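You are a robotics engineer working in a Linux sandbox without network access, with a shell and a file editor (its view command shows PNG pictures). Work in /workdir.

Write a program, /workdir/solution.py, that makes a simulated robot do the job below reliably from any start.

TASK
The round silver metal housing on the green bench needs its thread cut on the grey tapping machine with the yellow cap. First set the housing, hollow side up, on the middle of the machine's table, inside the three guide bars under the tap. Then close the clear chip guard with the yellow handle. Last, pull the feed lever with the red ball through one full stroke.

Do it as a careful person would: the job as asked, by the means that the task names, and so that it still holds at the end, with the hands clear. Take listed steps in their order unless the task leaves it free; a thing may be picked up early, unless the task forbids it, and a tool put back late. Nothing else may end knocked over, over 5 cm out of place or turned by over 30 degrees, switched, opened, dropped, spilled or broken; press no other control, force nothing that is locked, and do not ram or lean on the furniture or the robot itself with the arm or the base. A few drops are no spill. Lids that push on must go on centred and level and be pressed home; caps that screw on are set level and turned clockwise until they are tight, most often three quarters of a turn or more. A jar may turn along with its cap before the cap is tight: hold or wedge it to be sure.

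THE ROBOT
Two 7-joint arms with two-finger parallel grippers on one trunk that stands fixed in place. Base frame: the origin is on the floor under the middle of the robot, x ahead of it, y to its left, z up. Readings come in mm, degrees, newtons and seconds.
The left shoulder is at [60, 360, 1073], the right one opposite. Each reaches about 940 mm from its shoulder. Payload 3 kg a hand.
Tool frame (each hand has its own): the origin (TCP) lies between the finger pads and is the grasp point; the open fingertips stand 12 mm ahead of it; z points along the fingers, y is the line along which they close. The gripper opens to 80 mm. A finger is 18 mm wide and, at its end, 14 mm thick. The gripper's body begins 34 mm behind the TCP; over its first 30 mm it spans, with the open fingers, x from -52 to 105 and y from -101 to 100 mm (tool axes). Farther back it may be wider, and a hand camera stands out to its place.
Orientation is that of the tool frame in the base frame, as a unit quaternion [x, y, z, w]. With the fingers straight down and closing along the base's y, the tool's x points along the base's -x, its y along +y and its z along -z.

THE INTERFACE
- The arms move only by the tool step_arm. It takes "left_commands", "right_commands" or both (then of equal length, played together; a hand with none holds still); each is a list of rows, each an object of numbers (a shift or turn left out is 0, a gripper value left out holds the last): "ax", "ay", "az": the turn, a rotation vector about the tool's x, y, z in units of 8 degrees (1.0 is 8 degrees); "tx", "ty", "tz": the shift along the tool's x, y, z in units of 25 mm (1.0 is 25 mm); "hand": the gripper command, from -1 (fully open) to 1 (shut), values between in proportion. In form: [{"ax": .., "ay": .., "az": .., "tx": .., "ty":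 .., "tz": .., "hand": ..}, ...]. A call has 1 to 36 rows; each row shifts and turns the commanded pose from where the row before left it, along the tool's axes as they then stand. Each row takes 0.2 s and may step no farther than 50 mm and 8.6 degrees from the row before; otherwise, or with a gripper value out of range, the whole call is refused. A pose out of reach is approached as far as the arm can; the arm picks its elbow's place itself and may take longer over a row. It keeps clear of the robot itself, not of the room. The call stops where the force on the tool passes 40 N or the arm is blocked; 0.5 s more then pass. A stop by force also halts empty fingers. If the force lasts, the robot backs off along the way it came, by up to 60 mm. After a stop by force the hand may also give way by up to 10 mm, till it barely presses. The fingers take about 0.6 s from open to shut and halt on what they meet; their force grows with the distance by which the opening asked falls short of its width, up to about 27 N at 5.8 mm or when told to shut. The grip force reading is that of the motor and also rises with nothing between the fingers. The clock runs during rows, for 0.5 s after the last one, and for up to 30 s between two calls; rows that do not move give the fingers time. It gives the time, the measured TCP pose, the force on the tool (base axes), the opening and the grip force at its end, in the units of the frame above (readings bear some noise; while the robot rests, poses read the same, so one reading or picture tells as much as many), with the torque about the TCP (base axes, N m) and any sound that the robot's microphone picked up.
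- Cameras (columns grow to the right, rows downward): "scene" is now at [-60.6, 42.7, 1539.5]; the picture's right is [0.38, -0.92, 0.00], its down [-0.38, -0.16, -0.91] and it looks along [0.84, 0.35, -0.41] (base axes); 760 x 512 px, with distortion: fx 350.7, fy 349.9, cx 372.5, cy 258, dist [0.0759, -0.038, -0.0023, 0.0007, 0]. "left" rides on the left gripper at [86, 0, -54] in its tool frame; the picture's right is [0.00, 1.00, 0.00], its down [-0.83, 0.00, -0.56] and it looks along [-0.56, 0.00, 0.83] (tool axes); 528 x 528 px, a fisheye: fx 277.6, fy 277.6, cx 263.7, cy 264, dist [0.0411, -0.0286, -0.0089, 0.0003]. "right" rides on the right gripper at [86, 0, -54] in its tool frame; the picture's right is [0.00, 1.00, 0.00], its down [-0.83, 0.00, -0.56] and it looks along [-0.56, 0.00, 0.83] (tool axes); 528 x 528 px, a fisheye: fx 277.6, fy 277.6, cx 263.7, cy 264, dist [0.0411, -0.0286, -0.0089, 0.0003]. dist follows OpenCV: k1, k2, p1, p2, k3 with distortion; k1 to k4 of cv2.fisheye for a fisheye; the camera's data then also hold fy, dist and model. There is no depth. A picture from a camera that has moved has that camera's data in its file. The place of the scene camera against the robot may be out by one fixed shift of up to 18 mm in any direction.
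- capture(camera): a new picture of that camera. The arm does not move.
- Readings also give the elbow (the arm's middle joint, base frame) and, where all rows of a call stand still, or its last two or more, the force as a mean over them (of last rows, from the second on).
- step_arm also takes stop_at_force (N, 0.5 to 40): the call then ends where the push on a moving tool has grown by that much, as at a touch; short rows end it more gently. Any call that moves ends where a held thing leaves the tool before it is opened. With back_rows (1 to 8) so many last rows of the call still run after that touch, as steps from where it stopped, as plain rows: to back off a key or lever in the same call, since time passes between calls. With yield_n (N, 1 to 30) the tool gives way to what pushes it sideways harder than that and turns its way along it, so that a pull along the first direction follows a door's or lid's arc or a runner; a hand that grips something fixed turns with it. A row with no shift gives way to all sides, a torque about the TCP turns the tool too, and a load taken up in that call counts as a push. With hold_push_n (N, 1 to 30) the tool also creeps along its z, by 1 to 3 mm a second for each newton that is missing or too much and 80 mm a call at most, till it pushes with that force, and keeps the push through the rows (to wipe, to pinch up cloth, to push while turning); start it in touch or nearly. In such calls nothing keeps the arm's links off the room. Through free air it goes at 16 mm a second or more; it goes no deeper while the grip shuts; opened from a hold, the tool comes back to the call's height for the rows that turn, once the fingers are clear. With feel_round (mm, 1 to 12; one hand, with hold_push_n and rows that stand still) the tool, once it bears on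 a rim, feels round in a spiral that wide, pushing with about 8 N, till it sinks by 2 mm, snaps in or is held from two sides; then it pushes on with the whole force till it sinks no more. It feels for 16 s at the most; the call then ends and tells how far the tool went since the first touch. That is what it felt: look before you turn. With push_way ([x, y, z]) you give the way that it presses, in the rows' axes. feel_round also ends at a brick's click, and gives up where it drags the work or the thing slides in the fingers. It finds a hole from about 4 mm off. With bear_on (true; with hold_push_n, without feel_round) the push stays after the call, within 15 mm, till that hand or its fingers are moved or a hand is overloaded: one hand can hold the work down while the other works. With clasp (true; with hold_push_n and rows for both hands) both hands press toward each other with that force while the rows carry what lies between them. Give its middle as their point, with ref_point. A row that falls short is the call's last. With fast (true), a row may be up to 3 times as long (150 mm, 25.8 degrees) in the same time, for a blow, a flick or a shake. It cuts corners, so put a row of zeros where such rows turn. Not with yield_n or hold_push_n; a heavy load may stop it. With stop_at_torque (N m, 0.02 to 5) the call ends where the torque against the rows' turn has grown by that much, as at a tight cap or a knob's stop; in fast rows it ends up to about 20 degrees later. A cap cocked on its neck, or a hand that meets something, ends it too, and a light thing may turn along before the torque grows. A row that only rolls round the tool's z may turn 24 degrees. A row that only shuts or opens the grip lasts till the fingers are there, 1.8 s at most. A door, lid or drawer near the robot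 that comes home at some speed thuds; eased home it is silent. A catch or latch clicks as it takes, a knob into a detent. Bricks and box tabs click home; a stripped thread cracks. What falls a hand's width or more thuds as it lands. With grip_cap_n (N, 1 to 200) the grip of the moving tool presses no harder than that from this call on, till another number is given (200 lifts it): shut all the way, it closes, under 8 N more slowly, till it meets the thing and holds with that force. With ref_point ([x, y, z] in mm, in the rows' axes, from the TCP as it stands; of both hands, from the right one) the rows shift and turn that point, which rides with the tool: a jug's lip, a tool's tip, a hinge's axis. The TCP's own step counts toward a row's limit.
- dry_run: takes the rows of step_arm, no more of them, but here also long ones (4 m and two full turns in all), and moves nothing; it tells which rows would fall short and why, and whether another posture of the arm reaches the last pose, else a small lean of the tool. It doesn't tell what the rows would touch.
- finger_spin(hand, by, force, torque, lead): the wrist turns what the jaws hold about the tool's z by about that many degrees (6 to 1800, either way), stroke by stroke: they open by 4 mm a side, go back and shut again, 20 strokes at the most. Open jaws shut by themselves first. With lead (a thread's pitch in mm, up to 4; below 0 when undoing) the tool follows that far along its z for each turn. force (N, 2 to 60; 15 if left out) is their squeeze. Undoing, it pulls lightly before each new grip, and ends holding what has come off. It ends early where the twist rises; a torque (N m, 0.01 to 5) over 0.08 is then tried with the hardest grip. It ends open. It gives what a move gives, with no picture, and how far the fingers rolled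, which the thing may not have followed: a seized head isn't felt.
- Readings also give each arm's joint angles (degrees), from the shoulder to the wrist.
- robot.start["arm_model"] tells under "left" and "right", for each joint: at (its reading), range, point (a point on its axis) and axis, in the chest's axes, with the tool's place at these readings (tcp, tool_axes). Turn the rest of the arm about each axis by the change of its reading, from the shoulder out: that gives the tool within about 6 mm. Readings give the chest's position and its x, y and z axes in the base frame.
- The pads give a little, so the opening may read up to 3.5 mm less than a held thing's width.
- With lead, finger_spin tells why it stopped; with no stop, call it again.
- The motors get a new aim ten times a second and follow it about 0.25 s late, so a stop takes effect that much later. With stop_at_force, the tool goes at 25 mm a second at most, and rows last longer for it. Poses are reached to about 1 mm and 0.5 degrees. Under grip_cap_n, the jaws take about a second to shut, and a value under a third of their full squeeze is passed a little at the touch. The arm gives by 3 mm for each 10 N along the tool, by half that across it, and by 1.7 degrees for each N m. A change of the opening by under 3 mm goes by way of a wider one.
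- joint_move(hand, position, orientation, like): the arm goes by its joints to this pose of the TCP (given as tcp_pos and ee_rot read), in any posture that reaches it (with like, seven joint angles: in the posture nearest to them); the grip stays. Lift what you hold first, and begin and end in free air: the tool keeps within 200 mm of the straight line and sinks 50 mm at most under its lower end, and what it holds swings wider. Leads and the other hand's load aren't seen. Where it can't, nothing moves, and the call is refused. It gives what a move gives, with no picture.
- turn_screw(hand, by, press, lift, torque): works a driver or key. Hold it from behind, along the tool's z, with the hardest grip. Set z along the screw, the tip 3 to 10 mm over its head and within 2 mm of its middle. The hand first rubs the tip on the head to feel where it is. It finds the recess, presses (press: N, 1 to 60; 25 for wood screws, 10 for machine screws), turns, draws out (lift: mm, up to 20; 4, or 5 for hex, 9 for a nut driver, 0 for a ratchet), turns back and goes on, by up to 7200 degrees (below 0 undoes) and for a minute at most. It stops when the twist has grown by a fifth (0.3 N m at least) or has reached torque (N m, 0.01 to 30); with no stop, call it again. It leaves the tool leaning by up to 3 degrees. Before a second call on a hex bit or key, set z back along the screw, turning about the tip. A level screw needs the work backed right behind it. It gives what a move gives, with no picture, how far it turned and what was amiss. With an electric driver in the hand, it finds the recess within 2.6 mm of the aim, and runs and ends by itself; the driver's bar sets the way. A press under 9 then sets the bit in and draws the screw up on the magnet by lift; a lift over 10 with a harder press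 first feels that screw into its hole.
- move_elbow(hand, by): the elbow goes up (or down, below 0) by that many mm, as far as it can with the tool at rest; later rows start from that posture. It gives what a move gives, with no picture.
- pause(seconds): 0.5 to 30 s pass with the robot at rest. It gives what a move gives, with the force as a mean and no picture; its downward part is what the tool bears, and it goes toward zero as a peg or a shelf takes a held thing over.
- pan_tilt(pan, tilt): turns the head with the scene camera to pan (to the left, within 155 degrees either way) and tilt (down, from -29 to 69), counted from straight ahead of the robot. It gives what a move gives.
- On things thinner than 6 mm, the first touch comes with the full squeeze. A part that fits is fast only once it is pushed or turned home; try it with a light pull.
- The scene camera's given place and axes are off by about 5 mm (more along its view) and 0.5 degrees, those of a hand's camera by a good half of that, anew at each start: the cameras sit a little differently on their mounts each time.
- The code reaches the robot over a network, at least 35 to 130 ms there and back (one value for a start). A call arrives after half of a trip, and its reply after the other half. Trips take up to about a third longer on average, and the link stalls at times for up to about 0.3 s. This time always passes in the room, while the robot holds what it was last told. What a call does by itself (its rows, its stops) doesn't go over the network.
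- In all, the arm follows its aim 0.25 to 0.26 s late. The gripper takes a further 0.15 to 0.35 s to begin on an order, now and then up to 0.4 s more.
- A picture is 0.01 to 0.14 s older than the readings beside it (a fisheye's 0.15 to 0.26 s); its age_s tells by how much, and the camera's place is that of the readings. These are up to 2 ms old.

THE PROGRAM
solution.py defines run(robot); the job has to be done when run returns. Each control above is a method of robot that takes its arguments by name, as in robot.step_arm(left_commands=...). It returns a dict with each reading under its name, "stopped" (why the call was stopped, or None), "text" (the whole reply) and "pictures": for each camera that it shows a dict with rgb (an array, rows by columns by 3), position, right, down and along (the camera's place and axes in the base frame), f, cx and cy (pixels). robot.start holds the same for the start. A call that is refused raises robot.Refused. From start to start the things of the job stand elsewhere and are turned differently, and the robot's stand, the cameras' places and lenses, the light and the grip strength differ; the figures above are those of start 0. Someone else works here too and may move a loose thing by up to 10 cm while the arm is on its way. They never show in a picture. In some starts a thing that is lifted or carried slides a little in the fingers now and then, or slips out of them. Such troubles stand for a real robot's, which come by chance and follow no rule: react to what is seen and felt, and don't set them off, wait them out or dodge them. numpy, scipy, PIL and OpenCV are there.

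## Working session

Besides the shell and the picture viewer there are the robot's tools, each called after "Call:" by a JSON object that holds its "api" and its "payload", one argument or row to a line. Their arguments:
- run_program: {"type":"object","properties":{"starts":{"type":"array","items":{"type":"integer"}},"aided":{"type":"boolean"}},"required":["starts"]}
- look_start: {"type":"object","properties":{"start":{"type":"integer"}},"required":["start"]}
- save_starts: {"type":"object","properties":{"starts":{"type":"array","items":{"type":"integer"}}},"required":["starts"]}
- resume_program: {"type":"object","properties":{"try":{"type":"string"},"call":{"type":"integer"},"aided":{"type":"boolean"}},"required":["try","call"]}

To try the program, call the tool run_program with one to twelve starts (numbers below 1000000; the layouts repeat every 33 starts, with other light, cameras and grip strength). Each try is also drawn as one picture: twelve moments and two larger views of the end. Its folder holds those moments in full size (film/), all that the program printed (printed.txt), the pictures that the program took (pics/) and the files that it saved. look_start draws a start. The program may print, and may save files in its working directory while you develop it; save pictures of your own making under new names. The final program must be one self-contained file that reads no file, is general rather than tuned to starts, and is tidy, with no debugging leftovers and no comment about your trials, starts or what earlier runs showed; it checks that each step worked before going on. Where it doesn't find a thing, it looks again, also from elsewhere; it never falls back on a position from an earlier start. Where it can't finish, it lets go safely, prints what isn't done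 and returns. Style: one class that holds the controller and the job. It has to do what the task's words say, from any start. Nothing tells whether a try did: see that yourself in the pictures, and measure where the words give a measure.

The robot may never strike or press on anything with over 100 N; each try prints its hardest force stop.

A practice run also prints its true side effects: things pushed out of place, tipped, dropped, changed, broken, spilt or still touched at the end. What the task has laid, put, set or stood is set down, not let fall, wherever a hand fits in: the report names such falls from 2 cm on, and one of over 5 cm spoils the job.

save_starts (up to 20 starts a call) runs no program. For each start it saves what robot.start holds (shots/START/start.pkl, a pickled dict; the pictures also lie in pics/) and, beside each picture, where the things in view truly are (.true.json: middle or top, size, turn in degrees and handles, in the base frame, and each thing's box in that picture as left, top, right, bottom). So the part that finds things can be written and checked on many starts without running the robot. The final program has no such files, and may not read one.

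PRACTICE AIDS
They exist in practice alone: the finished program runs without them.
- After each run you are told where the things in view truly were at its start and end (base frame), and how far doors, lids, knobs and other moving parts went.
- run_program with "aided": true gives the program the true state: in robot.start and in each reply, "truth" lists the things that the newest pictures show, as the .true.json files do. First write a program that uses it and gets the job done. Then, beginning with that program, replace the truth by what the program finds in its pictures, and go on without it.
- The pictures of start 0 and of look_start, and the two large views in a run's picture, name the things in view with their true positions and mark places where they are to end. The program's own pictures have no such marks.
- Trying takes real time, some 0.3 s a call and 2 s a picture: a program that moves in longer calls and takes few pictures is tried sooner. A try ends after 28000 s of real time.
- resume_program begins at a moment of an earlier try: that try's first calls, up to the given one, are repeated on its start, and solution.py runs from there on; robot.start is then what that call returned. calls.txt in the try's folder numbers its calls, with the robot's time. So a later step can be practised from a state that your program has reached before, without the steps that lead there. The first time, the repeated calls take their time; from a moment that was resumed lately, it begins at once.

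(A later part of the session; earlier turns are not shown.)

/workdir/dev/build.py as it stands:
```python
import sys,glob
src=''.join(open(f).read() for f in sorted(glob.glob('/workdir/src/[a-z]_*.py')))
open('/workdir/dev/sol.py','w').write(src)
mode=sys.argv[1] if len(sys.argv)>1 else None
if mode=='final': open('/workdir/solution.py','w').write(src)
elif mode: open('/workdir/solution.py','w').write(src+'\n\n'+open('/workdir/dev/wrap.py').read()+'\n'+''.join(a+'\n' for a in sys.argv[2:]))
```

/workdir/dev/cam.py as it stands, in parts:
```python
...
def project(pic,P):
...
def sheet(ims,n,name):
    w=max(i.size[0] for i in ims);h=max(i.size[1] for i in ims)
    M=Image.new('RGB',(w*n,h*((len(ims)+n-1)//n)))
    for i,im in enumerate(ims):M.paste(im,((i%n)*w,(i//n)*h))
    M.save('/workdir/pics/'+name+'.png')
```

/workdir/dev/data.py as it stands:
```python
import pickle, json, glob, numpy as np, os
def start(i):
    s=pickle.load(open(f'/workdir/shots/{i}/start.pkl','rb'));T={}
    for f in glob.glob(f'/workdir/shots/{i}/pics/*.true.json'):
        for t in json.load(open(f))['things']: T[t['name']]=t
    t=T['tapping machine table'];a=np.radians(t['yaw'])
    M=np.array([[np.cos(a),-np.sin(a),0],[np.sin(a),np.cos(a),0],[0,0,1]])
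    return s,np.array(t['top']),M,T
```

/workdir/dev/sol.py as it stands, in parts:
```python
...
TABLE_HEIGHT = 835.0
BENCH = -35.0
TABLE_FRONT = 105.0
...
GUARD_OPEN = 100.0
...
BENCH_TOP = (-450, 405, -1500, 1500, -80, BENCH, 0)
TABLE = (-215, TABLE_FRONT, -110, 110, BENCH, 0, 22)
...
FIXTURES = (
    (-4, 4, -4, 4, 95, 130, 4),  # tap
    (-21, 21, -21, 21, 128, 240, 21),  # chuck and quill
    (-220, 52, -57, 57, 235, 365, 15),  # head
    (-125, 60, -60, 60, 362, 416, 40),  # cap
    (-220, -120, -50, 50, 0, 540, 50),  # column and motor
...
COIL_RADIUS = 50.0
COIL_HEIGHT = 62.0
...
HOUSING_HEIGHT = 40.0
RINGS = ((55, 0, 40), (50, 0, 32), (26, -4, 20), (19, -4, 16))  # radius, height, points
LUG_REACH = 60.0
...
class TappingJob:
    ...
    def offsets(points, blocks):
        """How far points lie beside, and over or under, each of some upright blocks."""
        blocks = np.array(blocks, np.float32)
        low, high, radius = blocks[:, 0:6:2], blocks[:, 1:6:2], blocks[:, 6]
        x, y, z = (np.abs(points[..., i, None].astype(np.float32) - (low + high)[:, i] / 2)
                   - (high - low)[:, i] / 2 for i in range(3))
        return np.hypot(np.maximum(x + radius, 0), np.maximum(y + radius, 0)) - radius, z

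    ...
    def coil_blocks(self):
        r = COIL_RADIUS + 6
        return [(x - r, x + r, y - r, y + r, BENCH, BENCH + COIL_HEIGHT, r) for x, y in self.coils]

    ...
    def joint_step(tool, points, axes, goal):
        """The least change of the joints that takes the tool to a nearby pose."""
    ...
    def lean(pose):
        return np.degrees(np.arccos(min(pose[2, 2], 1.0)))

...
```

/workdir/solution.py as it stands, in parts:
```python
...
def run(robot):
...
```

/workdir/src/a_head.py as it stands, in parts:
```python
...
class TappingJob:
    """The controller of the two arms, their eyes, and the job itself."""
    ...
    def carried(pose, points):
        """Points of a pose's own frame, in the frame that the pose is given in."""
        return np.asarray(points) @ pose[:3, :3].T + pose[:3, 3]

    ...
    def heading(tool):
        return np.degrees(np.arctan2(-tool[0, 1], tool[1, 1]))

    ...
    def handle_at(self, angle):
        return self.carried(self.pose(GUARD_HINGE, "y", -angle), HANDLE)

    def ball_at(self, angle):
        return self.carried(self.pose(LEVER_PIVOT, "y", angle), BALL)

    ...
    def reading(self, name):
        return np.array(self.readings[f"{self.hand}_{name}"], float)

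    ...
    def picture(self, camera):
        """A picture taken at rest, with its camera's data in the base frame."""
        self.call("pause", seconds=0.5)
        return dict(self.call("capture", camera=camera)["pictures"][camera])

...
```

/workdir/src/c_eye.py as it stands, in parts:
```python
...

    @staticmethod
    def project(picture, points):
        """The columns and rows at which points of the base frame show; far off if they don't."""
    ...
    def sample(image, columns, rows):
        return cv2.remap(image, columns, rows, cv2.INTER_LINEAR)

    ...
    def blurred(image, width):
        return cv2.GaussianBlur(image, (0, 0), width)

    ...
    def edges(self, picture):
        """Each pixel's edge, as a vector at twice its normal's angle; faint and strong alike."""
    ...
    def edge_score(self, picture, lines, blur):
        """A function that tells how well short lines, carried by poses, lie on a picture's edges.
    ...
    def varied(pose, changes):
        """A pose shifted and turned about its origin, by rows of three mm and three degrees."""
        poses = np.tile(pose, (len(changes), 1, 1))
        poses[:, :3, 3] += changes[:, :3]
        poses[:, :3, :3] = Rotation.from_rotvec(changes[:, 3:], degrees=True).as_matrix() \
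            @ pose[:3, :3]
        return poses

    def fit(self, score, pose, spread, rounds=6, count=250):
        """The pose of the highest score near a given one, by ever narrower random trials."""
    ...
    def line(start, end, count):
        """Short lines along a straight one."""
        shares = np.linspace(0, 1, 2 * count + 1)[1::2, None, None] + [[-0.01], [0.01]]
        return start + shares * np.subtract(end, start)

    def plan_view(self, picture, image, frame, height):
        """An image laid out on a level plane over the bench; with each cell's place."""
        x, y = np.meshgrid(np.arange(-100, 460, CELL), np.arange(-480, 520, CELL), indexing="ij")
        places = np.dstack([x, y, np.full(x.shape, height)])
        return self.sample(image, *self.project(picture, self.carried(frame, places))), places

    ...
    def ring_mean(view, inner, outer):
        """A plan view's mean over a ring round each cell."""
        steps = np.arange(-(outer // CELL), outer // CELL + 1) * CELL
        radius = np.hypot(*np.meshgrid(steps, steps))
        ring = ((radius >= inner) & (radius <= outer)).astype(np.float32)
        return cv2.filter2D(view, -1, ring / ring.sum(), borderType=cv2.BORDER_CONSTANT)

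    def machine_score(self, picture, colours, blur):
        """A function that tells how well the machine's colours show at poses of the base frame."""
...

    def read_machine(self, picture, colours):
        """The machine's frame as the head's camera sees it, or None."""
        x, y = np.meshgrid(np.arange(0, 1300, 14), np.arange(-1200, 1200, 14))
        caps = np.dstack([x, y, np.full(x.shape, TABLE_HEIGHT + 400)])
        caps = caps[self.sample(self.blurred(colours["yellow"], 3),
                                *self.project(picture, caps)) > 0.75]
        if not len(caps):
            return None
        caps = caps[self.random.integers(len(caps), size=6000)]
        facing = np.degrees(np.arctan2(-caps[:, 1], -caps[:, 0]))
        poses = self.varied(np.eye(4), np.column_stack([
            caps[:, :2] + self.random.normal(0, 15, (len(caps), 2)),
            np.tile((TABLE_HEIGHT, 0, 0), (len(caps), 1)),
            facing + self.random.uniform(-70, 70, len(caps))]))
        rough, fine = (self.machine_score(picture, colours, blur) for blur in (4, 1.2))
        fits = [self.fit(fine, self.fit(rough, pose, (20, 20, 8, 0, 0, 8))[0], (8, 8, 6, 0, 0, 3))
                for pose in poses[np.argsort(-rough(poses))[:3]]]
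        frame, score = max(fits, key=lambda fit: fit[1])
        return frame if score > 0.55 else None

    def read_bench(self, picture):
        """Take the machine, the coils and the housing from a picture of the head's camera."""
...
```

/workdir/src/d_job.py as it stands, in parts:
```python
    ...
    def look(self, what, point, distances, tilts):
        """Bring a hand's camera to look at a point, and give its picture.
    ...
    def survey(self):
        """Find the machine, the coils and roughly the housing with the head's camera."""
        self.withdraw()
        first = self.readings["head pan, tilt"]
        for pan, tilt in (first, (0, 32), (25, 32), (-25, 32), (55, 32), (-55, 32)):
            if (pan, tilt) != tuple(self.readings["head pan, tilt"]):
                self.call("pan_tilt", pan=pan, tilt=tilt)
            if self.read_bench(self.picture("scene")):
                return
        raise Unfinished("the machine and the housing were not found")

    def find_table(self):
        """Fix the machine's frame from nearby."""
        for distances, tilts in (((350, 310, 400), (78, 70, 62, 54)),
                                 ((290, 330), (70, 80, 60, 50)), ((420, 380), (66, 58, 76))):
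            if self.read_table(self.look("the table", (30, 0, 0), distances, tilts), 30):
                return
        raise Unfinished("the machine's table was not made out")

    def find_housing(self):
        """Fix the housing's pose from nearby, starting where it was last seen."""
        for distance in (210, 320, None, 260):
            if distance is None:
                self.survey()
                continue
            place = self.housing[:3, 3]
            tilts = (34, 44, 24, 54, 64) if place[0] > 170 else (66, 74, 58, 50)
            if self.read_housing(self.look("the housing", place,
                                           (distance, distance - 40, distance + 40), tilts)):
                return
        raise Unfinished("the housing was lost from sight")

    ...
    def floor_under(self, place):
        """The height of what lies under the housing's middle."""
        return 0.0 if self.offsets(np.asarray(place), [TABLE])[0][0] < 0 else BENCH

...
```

```bash
cd /workdir/dev; python3 - <<'EOF'
import numpy as np, sol, itertools
from cam import *
from data import start
class R: pass
ims=[]
for i in (1,9,13,0):
    s,o,M,T=start(i);r=R();r.start=s;j=sol.TappingJob(r);pic=dict(s['pictures']['scene'])
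    F=np.eye(4);F[:3,:3]=M;F[:3,3]=o
    u,v=project(pic,j.carried(F,[(0,-60,220)]));u0,v0=int(u[0])-65,int(v[0])-105
    im=Image.fromarray(pic['rgb']).crop((u0,v0,u0+130,v0+205)).resize((390,615),Image.BICUBIC);d=ImageDraw.Draw(im)
    for c,w,lo,hi in sol.PATCHES:
        P=np.array(list(itertools.product(*(np.linspace(a,b,4 if a!=b else 1) for a,b in zip(lo,hi)))))
        for a,b in zip(*project(pic,j.carried(F,P))):
            a,b=(a-u0+.5)*3,(b-v0+.5)*3;d.ellipse((a-1,b-1,a+1,b+1),fill='cyan' if w>0 else 'magenta')
    ims.append(im)
sheet(ims,4,'ov')
EOF
```

```text
(no output)
```

View /workdir/pics/ov.png

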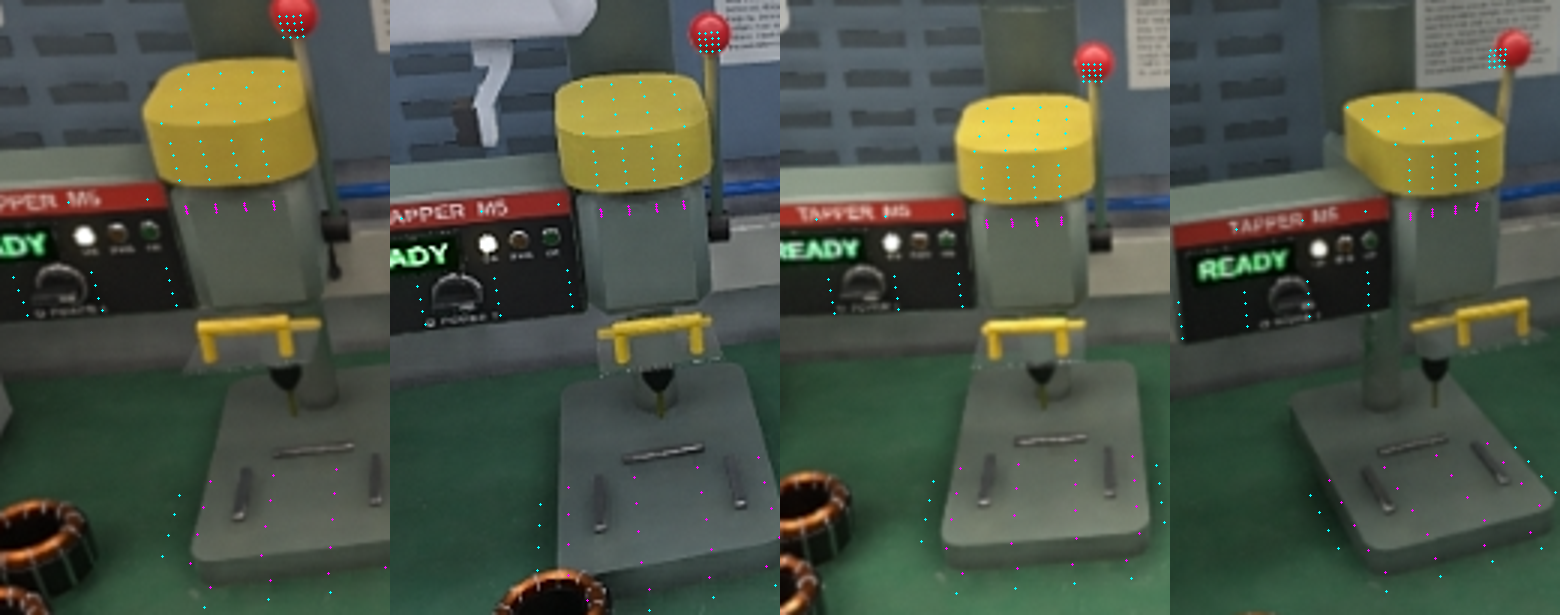

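```bash
cd /workdir && python3 - <<'EOF'
p='/workdir/src/c_eye.py';s=open(p).read()
i=s.index('    def read_machine(')
s=s[:i]+'''    def read_machine(self, picture):
        """Set the machine's frame roughly, by its yellow cap and what stands round that."""
        colours = self.colours(picture)
        x, y = np.meshgrid(np.arange(0, 1300, 14), np.arange(-1200, 1200, 14))
        caps = np.dstack([x, y, np.full(x.shape, TABLE_HEIGHT + 400)])
        caps = caps[self.sample(self.blurred(colours["yellow"], 3),
                                *self.project(picture, caps)) > 0.75]
        if not len(caps):
            return False
        caps = caps[self.random.integers(len(caps), size=6000)]
        facing = np.degrees(np.arctan2(-caps[:, 1], -caps[:, 0]))
        poses = self.varied(np.eye(4), np.column_stack([
            caps[:, :2] + self.random.normal(0, 15, (len(caps), 2)),
            np.tile((TABLE_HEIGHT, 0, 0), (len(caps), 1)),
            facing + self.random.uniform(-70, 70, len(caps))]))
        rough, fine = (self.machine_score(picture, colours, blur) for blur in (4, 1.5))
        fits = [self.fit(fine, self.fit(rough, pose, (20, 20, 8, 0, 0, 8))[0], (8, 8, 6, 0, 0, 3))
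                for pose in poses[np.argsort(-rough(poses))[:3]]]
        frame, score = max(fits, key=lambda fit: fit[1])
        if score < 0.55:
            return False
        self.machine = self.pose((0, 0, TABLE_HEIGHT - frame[2, 3])) @ frame
        self.read_table(picture, 25)
        return True

    def read_table(self, picture, spread):
        """Correct the machine's frame by the table's outline and its guide bars."""
        lines = [self.line((TABLE_FRONT, -88, 0), (TABLE_FRONT, 88, 0), 20)]
        for side in (1, -1):
            lines += [self.line((-120, 110 * side, 0), (82, 110 * side, 0), 16),
                      self.arc((82, 87 * side, 0), 23, 6, 0, 90 * side),
                      self.line((-70 + 5 * side, -45, 8), (-70 + 5 * side, 45, 8), 8)]
            lines += [self.line((-45, y * side, 8), (45, y * side, 8), 8) for y in (65, 75)]
            lines += [self.line((x, 66 * side, 8), (x, 74 * side, 8), 2) for x in (-45, 45)]
        change, score = self.fit_lines(picture, np.concatenate(lines), np.eye(4),
                                       np.array([1, 1, 0, 0, 0, 0.15]) * spread)
        self.debug = score
        if score > 0.4:
            self.machine = self.machine @ change
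        return score > 0.4

    def read_coils(self, picture):
        """Note the copper rings with a black middle; those that don't show are kept."""
        colours = self.colours(picture)
        height = BENCH + COIL_HEIGHT - 4
        copper, places = self.plan_view(picture, colours["copper"], height)
        black = self.plan_view(picture, colours["black"], height)[0]
        like = self.ring_mean(copper, 30, 48) * self.ring_mean(black, 0, 24)
        while like.max() > 0.12:
            place = places[np.unravel_index(like.argmax(), like.shape)]
            self.coils = [coil for coil in self.coils if np.linalg.norm(coil - place[:2]) > 60]
            self.coils.append(place[:2])
            like[np.linalg.norm(places - place, axis=2) < 2 * COIL_RADIUS - 5] = 0

    def spot_housing(self, picture):
        """Place the housing roughly: on the disc of its size that is least like the bench."""
        green, places = self.plan_view(picture, self.colours(picture)["green"],
                                       BENCH + HOUSING_HEIGHT)
        shown = self.plan_view(picture, np.ones(picture["rgb"].shape[:2], np.float32), 0)[0]
        like = self.ring_mean(shown - green, 0, 52) + self.ring_mean(green, 62, 80) / 2
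        like[self.offsets(places, self.coil_blocks() + [TABLE])[0].min(2) < 30] = 0
        like[self.offsets(places, FIXTURES[-2:])[0].min(2) < 45] = 0
        like[places[..., 0] > BENCH_TOP[1] - 15] = 0
        self.debug = like, places
        if like.max() > 1:
            self.housing = self.pose(places[np.unravel_index(like.argmax(), like.shape)])
        return like.max() > 1

    def rim_lines(self):
        return np.concatenate([self.arc((0, 0, z), radius, count) for radius, z, count in RINGS])

    def read_rim(self, picture, guess, spread, loose=False):
        """The housing's pose near a guess, or None. Loose lets it rise, sink and lean too."""
        pose, score = self.fit_lines(picture, self.rim_lines(), guess,
                                     np.array([1, 1, 0.7 * loose, 0.5 * loose, 0.5 * loose, 0]) * spread)
        self.debug = score
        return pose if score > 0.45 else None

    def read_housing(self, picture):
        """Seek the upright housing round its last place; set its pose and its lugs' angle."""
        steps = np.arange(-140, 141, 5)
        places = np.array(list(itertools.product(
            self.housing[0, 3] + steps, self.housing[1, 3] + steps, [HOUSING_HEIGHT])))
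        beside = self.offsets(places, [TABLE])[0][:, 0]
        places[:, 2] += BENCH * np.clip(beside / 45, 0, 1)
        lines = self.rim_lines()
        like = self.edge_score(picture, lines, 3)(self.varied(np.eye(4), np.pad(places, ((0, 0), (0, 3)))))
        fits = []
        for _ in range(3):
            place = places[like.argmax()]
            like[np.linalg.norm(places - place, axis=1) < 20] = -1
            level = self.pose((*place[:2], self.floor_under(place) + HOUSING_HEIGHT))
            fits.append(self.fit_lines(picture, lines, level, (5, 5, 0, 0, 0, 0)))
            if -10 < self.offsets(place, [TABLE])[0][0] < LUG_REACH:
                pose, score = self.fit_lines(picture, lines, self.pose(place), (6, 6, 12, 12, 12, 0))
                fits.append((pose, score - 0.15))
        pose, score = max(fits, key=lambda fit: fit[1])
        self.debug = [round(float(f[1]), 2) for f in fits]
        if score < 0.45:
            return False
        lugs = np.concatenate([self.carried(self.pose(axis="z", angle=angle), np.concatenate([
            self.arc((54, 0, 0), 6, 12), self.arc((54, 0, 0), 2.5, 6)])) for angle in (0, 120, 240)])
        turns = np.array([pose @ self.pose(axis="z", angle=angle) for angle in range(120)])
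        self.housing = pose
        self.lugs = float(self.edge_score(picture, lugs, 0.8)(turns).argmax())
        return True

    def read_guard(self, picture):
        """The guard's angle, by where its yellow handle shows."""
        angles = np.arange(0, GUARD_OPEN + 1)
        bars = np.array([self.handle_at(angle) + np.outer(np.linspace(-38, 38, 12), (0, 1, 0))
                         for angle in angles])
        yellow = self.sample(self.blurred(self.colours(picture)["yellow"], 3),
                             *self.project(picture, self.carried(self.machine, bars))).mean(1)
        self.debug = yellow
        return float(angles[yellow.argmax()]) if yellow.max() > 0.6 else None
'''
s=s.replace('''    @staticmethod
    def arc(''','''    def fit_lines(self, picture, lines, pose, spread):
        """The pose near a given one at which short lines lie best on a picture's edges."""
        sharpness = picture["f"] / np.linalg.norm(
            self.carried(self.machine, pose[:3, 3]) - picture["position"])
        reach = max(spread) * sharpness
        fits = []
        for _ in range(3):
            fitted = pose
            for blur, size in ((min(max(reach / 4, 1.5), 5), reach), (1.2, 5), (0, 2)):
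                fitted, score = self.fit(self.edge_score(picture, lines, blur), fitted,
                                         np.multiply(spread, min(size / reach, 1)))
            fits.append((fitted, score))
        return max(fits, key=lambda fit: fit[1])

    @staticmethod
    def arc(''')
s=s.replace("def plan_view(self, picture, image, frame, height)","def plan_view(self, picture, image, height)").replace("self.carried(frame, places))), places","self.carried(self.machine, places))), places")
open(p,'w').write(s)
p='/workdir/src/d_job.py';s=open(p).read()
s=s.replace('''            if self.read_bench(self.picture("scene")):
                return
''','''            picture = self.picture("scene")
            if self.machine is not None or self.read_machine(picture):
                self.read_coils(picture)
                if self.spot_housing(picture):
                    return
''')
s=s.replace('''            if self.read_table(self.look("the table", (30, 0, 0), distances, tilts), 30):
                return
''','''            picture = self.look("the table", (30, 0, 0), distances, tilts)
            if self.read_table(picture, 20):
                self.read_coils(picture)
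                return
''')
s=s.replace('''            if self.read_housing(self.look("the housing", place,
                                           (distance, distance - 40, distance + 40), tilts)):
                return
''','''            picture = self.look("the housing", place, np.add(distance, (0, -40, 40)), tilts)
            self.read_coils(picture)
            if self.read_housing(picture):
                return
''')
open(p,'w').write(s)
EOF
python3 dev/build.py; cd dev; cat > t_scene.py <<'EOF'
import numpy as np, sol, time, sys, pickle
from data import start
np.set_printoptions(precision=1,suppress=True,linewidth=150)
class R: pass
C={}
for i in range(20):
    s,o,M,T=start(i);r=R();r.start=s
    j=sol.TappingJob(r);t=time.time();pic=dict(s['pictures']['scene'])
    if not j.read_machine(pic): print(i,'none');continue
    sc=j.debug;j.read_coils(pic);ok=j.spot_housing(pic);t=time.time()-t
    H=M.T@(np.array(T['bare bearing housing']['centre'])-o)
    like,pl=j.debug;l2=like.copy()
    if j.housing is not None: l2[np.linalg.norm(pl-j.housing[:3,3],axis=2)<80]=0
    C[i]=j.coils
    print(i,ok,'%.1fs sc %.2f'%(t,sc),M.T@(j.machine[:3,3]-o),'yaw %.1f'%np.degrees(np.arcsin((M.T@j.machine[:3,:3])[1,0])),'H',None if j.housing is None else (j.housing[:2,3]-H[:2]),'%.2f %.2f'%(like.max(),l2.max()),np.array(j.coils).tolist())
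pickle.dump(C,open('coils.pkl','wb'))
EOF
python3 t_scene.py
```

```text
0 True 1.9s sc 1.10 [-0.6 12.9  0. ] yaw -0.5 H [6. 2.] 1.39 0.96 [[348.0, -260.0], [220.0, -260.0]]
1 True 1.9s sc 1.14 [-9.8  7.8  0. ] yaw 0.1 H [2. 1.] 1.42 1.02 [[188.0, -260.0], [56.0, -260.0]]
2 True 1.8s sc 1.30 [-13.2   5.5   0. ] yaw -0.2 H [ 5.9 -2.2] 1.42 1.13 [[184.0, -260.0], [56.0, -260.0]]
3 True 1.8s sc 1.31 [-17.6  -9.2   0. ] yaw -0.2 H [ 0. -0.] 1.39 1.04 [[256.0, -256.0], [128.0, -260.0]]
4 True 1.8s sc 1.14 [-18.3  -9.7   0. ] yaw 0.5 H [8. 6.] 1.44 1.00 [[208.0, -264.0], [76.0, -268.0]]
5 True 2.0s sc 1.23 [-18.4  -5.6   0. ] yaw -0.4 H [21. -1.] 1.39 0.99 [[208.0, -264.0], [76.0, -264.0]]
6 True 1.7s sc 1.12 [-31.4  -0.3   0. ] yaw 0.6 H [7.  2.9] 1.46 1.07 [[300.0, -172.0], [168.0, -172.0]]
7 True 2.0s sc 1.10 [ -5.2 -11.    0. ] yaw 0.1 H [11.  2.] 1.39 0.92 [[296.0, -92.0], [172.0, -92.0]]
8 True 1.8s sc 1.05 [-17.4  19.9   0. ] yaw -0.6 H [7. 2.] 1.40 0.99 [[300.0, -140.0], [168.0, -140.0]]
9 True 1.7s sc 1.13 [-6.   0.6  0. ] yaw 0.2 H [ 7. -1.] 1.44 1.01 [[300.0, -112.0], [168.0, -112.0]]
10 True 1.8s sc 1.19 [0.3 1.3 0. ] yaw -0.0 H [ 2. -2.] 1.45 0.96 [[300.0, -308.0], [168.0, -308.0]]
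11 True 2.1s sc 1.18 [ -6.9 -12.1   0. ] yaw 0.4 H [14.  1.] 1.39 0.99 [[296.0, -188.0], [168.0, -188.0]]
12 True 1.9s sc 1.11 [-31.1   1.6   0. ] yaw 0.5 H [4. 0.] 1.43 1.07 [[252.0, -264.0], [120.0, -264.0]]
13 True 2.2s sc 1.20 [-13.    2.5   0. ] yaw -0.4 H [ 5. -0.] 1.44 0.99 [[180.0, -260.0], [48.0, -264.0]]
14 True 1.9s sc 1.33 [-25.1   7.7   0. ] yaw 0.4 H [10. -2.] 1.41 0.99 [[296.0, -292.0], [168.0, -292.0]]
15 True 1.8s sc 1.22 [-14.4   9.2   0. ] yaw -0.2 H [5. 4.] 1.46 0.99 [[332.0, -264.0], [200.0, -264.0]]
16 True 2.0s sc 1.07 [-45.   -0.7   0. ] yaw 0.3 H [10.  3.] 1.45 1.01 [[300.0, -324.0], [168.0, -324.0]]
17 True 1.8s sc 1.21 [-17.9  -0.4   0. ] yaw 0.3 H [2. 1.] 1.32 0.99 [[296.0, -176.0], [168.0, -176.0]]
18 True 1.8s sc 1.20 [-21.5   9.    0. ] yaw 0.2 H [18.  6.] 1.30 1.04 [[304.0, -184.0], [168.0, -184.0]]
19 True 2.0s sc 1.25 [-2.9  2.8  0. ] yaw -0.2 H [ 3. -1.] 1.43 0.97 [[264.0, -260.0], [136.0, -260.0]]
```

```bash
cd /workdir/dev; cat > t_hand.py <<'EOF'
import numpy as np, sol, time, sys, pickle, glob
from data import start
np.set_printoptions(precision=1,suppress=True,linewidth=150)
class R: pass
s,o,M,T=start(4);r=R();r.start=s
F=np.eye(4);F[:3,:3]=M;F[:3,3]=o
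rng=np.random.default_rng(1)
for f in sorted(glob.glob('../runs/00[348]*/*.pkl')):
    d=pickle.load(open(f,'rb'))
    for cam,pic in d['pictures'].items():
        if cam=='scene':continue
        pic=dict(pic);j=sol.TappingJob(r);j.machine=F
        cp=M.T@(pic['position']-o);out='%s %s cam %s '%(f[8:11],f.split('/')[-1][:-4],cp.round())
        u,v=j.project(pic,j.carried(F,[(80,90,0),(80,-90,0),(-70,0,0)]))
        if (u>0).all():
            j.machine=F@j.pose((*rng.uniform(-25,25,2),0),'z',rng.uniform(-2,2));j.read_table(pic,20);E=np.linalg.inv(F)@j.machine
            out+='T %s %.1f sc %.2f '%(E[:2,3],np.degrees(E[1,0]),j.debug);j.machine=F
        H=[t for t in d['truth'] if 'housing' in t['name']]
        if H and H[0]['tilt']<30:
            h=M.T@(np.array(H[0]['centre'])-o)+[0,0,20]
            if np.linalg.norm(h-cp)<330:
                j.housing=j.pose(h+[*rng.uniform(-60,60,2),0]);t=time.time();ok=j.read_housing(pic);t=time.time()-t
                out+='H %s %s lug %s %s %.1fs'%(h.round(),j.housing[:3,3]-h if ok else None,ok and round((j.lugs-(H[0]['yaw']-180+91)+60)%120-60),j.debug,t)
                p=j.read_rim(pic,j.pose(h+rng.uniform(-10,10,3)),12,True)
                out+=' loose %s %s (%s) %.2f'%((p[:3,3]-h,round(j.lean(p),1),H[0]['tilt'],j.debug) if p is not None else (None,0,0,j.debug))
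        if len(out)>40:print(out)
EOF
python3 t_hand.py
```

```text
003 h1 cam [353. 239. 166.] T [37.5 -1.2] 0.4 sc 0.72 H [264. 242.   5.] [ 1.1 -1.5  0. ] lug -1 [0.85, 0.32, 0.85] 3.5s loose [ 1.2 -2.3  1. ] 1.7 (0) 0.86
003 h2 cam [351. 239.  99.] H [264. 242.   5.] [ 1.1 -2.2  0. ] lug -1 [0.72, 0.32, 0.28] 3.4s loose [ 1.5 -2.2  1.8] 0.6 (0) 0.95
003 h3 cam [267. 242. 155.] H [264. 242.   5.] [ 1.2 -2.   0. ] lug -1 [1.13, 1.13, 1.13] 3.3s loose [-0.7 -1.2  0.8] 6.2 (0) 1.19
003 m1 cam [365.   1. 154.] T [-3.4 -0. ] -0.5 sc 1.21 H [264. 242.   5.] None lug False [0.33, 0.31, 0.4] 3.2s loose None 0 (0) 0.41
003 m2 cam [304.  -1.  61.] T [-7.3 -0.3] 0.5 sc 1.00 H [264. 242.   5.] None lug False [0.23, 0.24, 0.23] 3.3s loose [-110.4  -77.7   22.6] 12.0 (0) 0.79
003 m3 cam [274. 241. 103.] T [-5.5 -2.1] -0.1 sc 1.19 H [264. 242.   5.] [-141.4 -165.4   50.5] lug -35 [0.45, 0.22, 1.09, 0.19, 0.76] 5.3s loose None 0 (0) 0.40
003 m4 cam [273. 239. 304.] T [-3.5 -0.3] -0.5 sc 1.28 H [264. 242.   5.] None lug False [0.12, 0.15, 0.15] 3.6s loose None 0 (0) 0.21
003 m5 cam [189. 262. 254.] T [-3.6  0.1] -0.4 sc 1.26 H [264. 242.   5.] None lug False [0.13, 0.16, 0.12] 4.4s loose None 0 (0) 0.11
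003 m6 cam [385.   1. 368.] T [-1.4  0.8] -0.5 sc 1.33 
004 g0 cam [204. 274. 205.] H [264. 242.   5.] [ 4.8 -2.2  0. ] lug -1 [0.85, 0.85, 0.85] 3.3s loose [-3.9  1.1  0.3] 26.6 (0) 0.86
004 g1 cam [203. 271. 115.] H [264. 242.   5.] [ 5.7 -3.5  0. ] lug -2 [0.75, 0.75, 0.24] 3.2s loose [ 3.6 -3.8 -0.1] 8.7 (0) 0.89
004 g2 cam [203. 274.  89.] H [264. 242.   5.] [ 4.4 -3.5  0. ] lug -1 [0.55, 0.55, 0.55] 3.3s loose [-1.4  0.7 -3.1] 11.4 (0) 0.60
004 g3 cam [203. 274.  89.] H [257. 245.   5.] [ 4.  -1.8  0. ] lug 0 [0.46, 0.46, 0.22] 3.3s loose [ 0.   1.2 -4.1] 12.6 (0) 0.62
004 g4 cam [206. 276. 134.] H [258. 248.   5.] [ 5.3 -3.5  0. ] lug -1 [0.71, 0.71, 0.71] 3.2s loose [ 3.9 -0.6  3.4] 1.2 (0) 0.90
004 g5 cam [206. 276. 134.] H [258. 248.   5.] [ 5.3 -3.6  0. ] lug -1 [0.73, 0.73, 0.73] 3.2s loose [ 3.9 -0.6  3.3] 1.1 (0) 0.91
008 c1 cam [126.  18. 110.] H [192.   2.  21.] None lug False [0.43, 0.43, 0.27, 0.26] 4.3s loose [ 2.3 -2.9 -9.9] 5.9 (0) 0.76
008 c2 cam [127.  18. 139.] T [-4.1 -2.7] -0.1 sc 0.78 H [192.   2.  51.] None lug False [0.41, 0.31, 0.35] 3.1s loose [ -2.8  -4.3 -13.7] 13.4 (0) 0.61
008 c3 cam [-12.  24. 139.] T [ 2.9 -3. ] -0.6 sc 0.56 H [55.  5. 52.] [  2.9  -5.  -12. ] lug -1 [0.48, 0.23, 0.22] 3.4s loose [  2.5  -3.5 -11.2] 6.6 (1) 0.71
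008 c4 cam [-12.  24. 139.] T [ 3.3 -3. ] -0.4 sc 0.54 H [53.  7. 40.] [ 0.3 -2.6  0. ] lug -2 [0.53, 0.27, 0.38] 3.3s loose [  4.3  -5.3 -18. ] 11.2 (0) 0.66
008 d0 cam [226.  -0. 399.] T [-5.7 -3.9] -0.2 sc 0.56 H [225. -43. 281.] None lug False [0.43, 0.43, 0.43] 2.9s loose [ 1.9  3.4 -5. ] 5.8 (8) 0.72
008 d1 cam [164.  -1. 399.] T [-7.9 -3.7] -0.1 sc 0.99 
008 d2 cam [125.  -2. 328.] T [-6.  -3.6] 0.0 sc 0.89 
008 d3 cam [ 92.  -2. 258.] T [-7.2 -3.3] -0.1 sc 0.60 
008 d4 cam [184.  -3. 290.] T [-4.9 -3.6] 0.1 sc 1.06 
008 g0 cam [201. 260. 126.] H [264. 242.   5.] [-0.3  1.8  0. ] lug -2 [0.64, 0.64, 0.26] 3.6s loose [ 1.8 -1.6 -4.9] 0.6 (0) 0.91
008 g1 cam [201. 261. 107.] H [267. 245.  19.] None lug False [0.45, 0.45, 0.45] 3.2s loose [ -2.3  -1.9 -15.7] 18.1 (0) 0.61
008 l0 cam [138.  68. 591.] T [-6.9 -4.3] 0.0 sc 0.87 
008 l100 cam [170.  69. 295.] T [-6.2 -2.1] 0.1 sc 0.68 
008 l103 cam [166.  68. 287.] T [-5.6 -2.8] -0.2 sc 0.68 
008 l50 cam [168.  68. 457.] T [-6.7 -3.6] -0.3 sc 0.65 
008 p0 cam [ 39.  21. 164.] T [-7.2 -2.9] -0.2 sc 0.63 H [62. -0. 40.] [ 1.3 -3.2  0. ] lug -3 [0.53, 0.53, 0.23] 3.3s loose [ 2.6 -1.8 -4.2] 3.1 (0) 0.90
008 p1 cam [100.  11. 151.] T [ 5.8 -3.7] -0.3 sc 0.71 H [ 85. -14.  42.] [ 1.6 -3.1 -2. ] lug -3 [0.72, 0.72, 0.24] 3.4s loose [ 5.5 -2.3 -4.1] 12.5 (9) 0.94
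008 p2 cam [ 95.   8. 151.] T [-6.2 -4. ] -0.8 sc 0.71 H [ 77. -20.  43.] [ 1.1 -3.5 -3. ] lug 0 [0.72, 0.72, 0.23] 3.5s loose [ 2.1 -3.8 -4.1] 6.0 (8) 0.90
008 p3 cam [ 81.   4. 146.] T [ 2.2 -4.4] -0.4 sc 0.71 H [ 70. -32.  44.] [-0.7 -3.3 -4. ] lug 1 [0.78, 0.78, 0.25] 3.3s loose [ 2.7 -3.2 -3.2] 6.6 (6) 0.93
008 p4 cam [ 80.   0. 143.] T [11.8 -5. ] -1.0 sc 0.62 H [ 70. -38.  44.] [ 0.4 -4.  -4. ] lug 17 [0.65, 0.65, 0.21] 3.6s loose [ 3.  -3.8 -3.8] 8.4 (8) 0.91
```

```bash
cd /workdir/dev; cat > fake.py <<'EOF'
import numpy as np, sol, time, sys, pickle
from scipy.spatial.transform import Rotation as Rot
from data import start
np.set_printoptions(precision=0,suppress=True,linewidth=170)
COILS=pickle.load(open('/workdir/dev/coils.pkl','rb'))
class Fake:
    class Refused(Exception): pass
    def __init__(s,i,H=None,lug=None):
        s.start,o,M,T=start(i);s.F=np.eye(4);s.F[:3,:3]=M;s.F[:3,3]=o
        h=T['bare bearing housing'];s.H=np.eye(4);s.H[:3,3]=M.T@(np.array(h['centre'])-o)+[0,0,20]
        if H is not None:s.H[:2,3]=H
        s.lug=(h['yaw']-T['tapping machine table']['yaw']+91)%120 if lug is None else lug
        s.coils=[c-[4,0] for c in COILS[i]];s.q={h:np.array(s.start[h+'_joint angles']) for h in sol.HANDS};s.w={h:80. for h in sol.HANDS};s.hold=None;s.t=0;s.n=0;s.cmd={};s.pics=0
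    def T(s,h): return s.j.arm(h,s.q[h][None])[0][0]
    def out(s,stop=None):
        d={'stopped':stop};s.n+=1
        for h in sol.HANDS:
            T=s.T(h);d.update({h+'_tcp_pos':T[:3,3].tolist(),h+'_ee_rot':Rot.from_matrix(T[:3,:3]).as_quat().tolist(),h+'_joint angles':s.q[h].tolist(),h+'_grip_width':s.w[h],h+'_ft_force':[0,0,0]})
        return d
    def ik(s,h,G,n):
        lo,hi=np.array(s.start['arm_model'][h]['range']).T
        for _ in range(n):
            t,p,a=s.j.arm(h,s.q[h][None]);s.q[h]=np.clip(s.q[h]+s.j.joint_step(t,p,a,G[None])[0],lo,hi)
    def joint_move(s,hand,position,orientation,like):
        G=np.eye(4);G[:3,3]=position;G[:3,:3]=Rot.from_quat(orientation).as_matrix();s.q[hand]=np.array(like);s.ik(hand,G,20);s.cmd[hand]=G;s.t+=4;return s.out()
    def pause(s,seconds): s.t+=seconds;return s.out()
    def pan_tilt(s,pan,tilt): return s.out()
    def capture(s,camera): s.pics+=1;return {'pictures':{camera:{}}}
    def step_arm(s,stop_at_force=None,**k):
        (key,rows),=k.items();h=key.split('_')[0];assert len(rows)<=36
        for r in rows:
            D=np.eye(4);D[:3,3]=[25*r.get(a,0) for a in('tx','ty','tz')];rv=np.array([8*r.get(a,0) for a in('ax','ay','az')]);D[:3,:3]=Rot.from_rotvec(rv,degrees=True).as_matrix()
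            assert np.linalg.norm(D[:3,3])<=50 and np.linalg.norm(rv)<=8.6
            s.cmd[h]=s.cmd[h]@D;s.ik(h,s.cmd[h],3);s.t+=max(.2,np.linalg.norm(D[:3,3])/25 if stop_at_force else 0);T=np.linalg.inv(s.F)@s.T(h)
            if 'hand' in r:
                w=40*(1-r['hand']);s.hold=None
                if w<1:
                    if np.linalg.norm(T[:3,3]-s.H[:3,3])<56: w=5;s.hold=np.linalg.inv(T)@s.H
                    elif np.linalg.norm(T[:3,3]-s.j.ball_at(0))<10: w=35
                s.w[h]=w
            if s.hold is not None:
                H=T@s.hold;s.H=s.j.pose(H[:3,3])
                fl=s.j.floor_under(H[:3,3])+40
                if H[2,3]<fl-1: s.H[2,3]=fl;s.cmd[h]=s.F@T;return s.out('touch')
            elif abs(s.w[h]-sol.PUSH_OPENING)<1 and T[2,3]<35 and s.H[2,3]>30:
                d=s.H[:2,3]-T[:2,3]
                if np.linalg.norm(d)<60:
                    z=T[:2,2]/np.linalg.norm(T[:2,2]);s.H[:2,3]=T[:2,3]+60*z
        if np.linalg.norm(s.T(h)[:3,3]-s.cmd[h][:3,3])>5: s.cmd[h]=s.T(h)
        s.t+=.5;return s.out()
class Job(sol.TappingJob):
    def read_machine(s,p): s.machine=s.robot.F;return True
    def read_table(s,p,sp): return True
    def read_coils(s,p): s.coils=s.robot.coils
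    def spot_housing(s,p): s.housing=s.robot.H.copy();return True
    def read_housing(s,p): s.housing=s.robot.H.copy();s.lugs=s.robot.lug;return True
    def read_rim(s,p,*a,**k): return s.robot.H.copy()
    def read_guard(s,p): return 0.
    def plan(s,hand,routes,costs,**k):
        t=time.process_time();r=super().plan(hand,routes,costs,**k);s.pl.append('%s%.0f/%.0f(%d,%.0fs)'%(hand[0],r[0],costs[r[1]],len(routes),time.process_time()-t));return r
    def begin(s,what,*a,**k):
        s.pl=[]
        try: r=super().begin(what,*a,**k)
        finally: s.log.append(what.replace('the ','').replace('a view of ','@')+' '+' '.join(s.pl))
        if V: print(what,s.hand,s.pl,r[-1][:3,3],'hd %.0f %.0f tilt %.0f'%(s.heading(r[0]),s.heading(r[-1]),np.degrees(np.arccos(-r[0][2,2]))),s.reading('joint angles'))
        return r
V=0
def trial(i,**k):
    r=Fake(i,**k);j=Job(r);r.j=j;j.log=[];j.pl=[];t=time.process_time()
    import io,contextlib;b=io.StringIO()
    if V: j.run()
    else:
        with contextlib.redirect_stdout(b): j.run()
    return '%d %s H%s sim %.0fs calls %d pics %d cpu %.0fs'%(i,b.getvalue().replace('The housing is on the table, the guard is shut and the lever was pulled.','OK').strip(),r.H[:2,3],r.t,r.n,r.pics,time.process_time()-t),j.log
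if __name__=='__main__':
    V=sys.argv[1]=='v'
    for i in map(int,sys.argv[2:]):
        a,b=trial(i);print(a,'' if V else '\n    '+' | '.join(b),flush=True)
EOF
export OMP_NUM_THREADS=1 OPENBLAS_NUM_THREADS=1; python3 fake.py v 4
```

```text
a view of the table left ['l28/2(60,4s)', 'r28/2(60,3s)'] [237.  23. 157.] hd 6 6 tilt 78 [-72. -82.  99. 115.  -1.   0. -92.]
a view of the housing left ['l28/2(75,2s)'] [305. 238. 122.] hd -5 -5 tilt 34 [-100.  -55.  143.   70.    3.   40. -125.]
the housing left ['l-6/16(330,6s)', 'r-9/18(330,6s)'] [125. -37.  73.] hd 6 18 tilt 41 [ -92.  -62.  134.   81.    1.   33. -108.]
a view of the housing left ['l15/6(60,2s)'] [184.  10. 102.] hd 5 5 tilt 74 [ -83.  -87.  106.  104.   28.   -1. -118.]
the housing on the table left ['l22/0(20,1s)'] [82.  0. 72.] hd -0 -0 tilt 56 [ -96.  -63.  125.  104.   18.   -4. -134.]
a view of the housing left ['l12/3(60,1s)'] [ 74. -18.  84.] hd -13 -13 tilt 66 [-121.  -66.  137.   85.    8.  -20. -143.]
the guard left ['l8/2(20,2s)'] [152.  -0. 183.] hd -0 -0 tilt 57 [-112.  -35.  134.   89.  -25.   18. -120.]
the lever right ['l-inf/15(350,6s)', 'r25/2(350,6s)', 'l30/0(6,1s)'] [156.  70. 198.] hd -0 -0 tilt 75 [  -6.   17.   27.   85.  -82.   21. -101.]
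The housing is on the table, the guard is shut and the lever was pulled.
4  H[-0. -0.] sim 172s calls 68 pics 17 cpu 47s 
```

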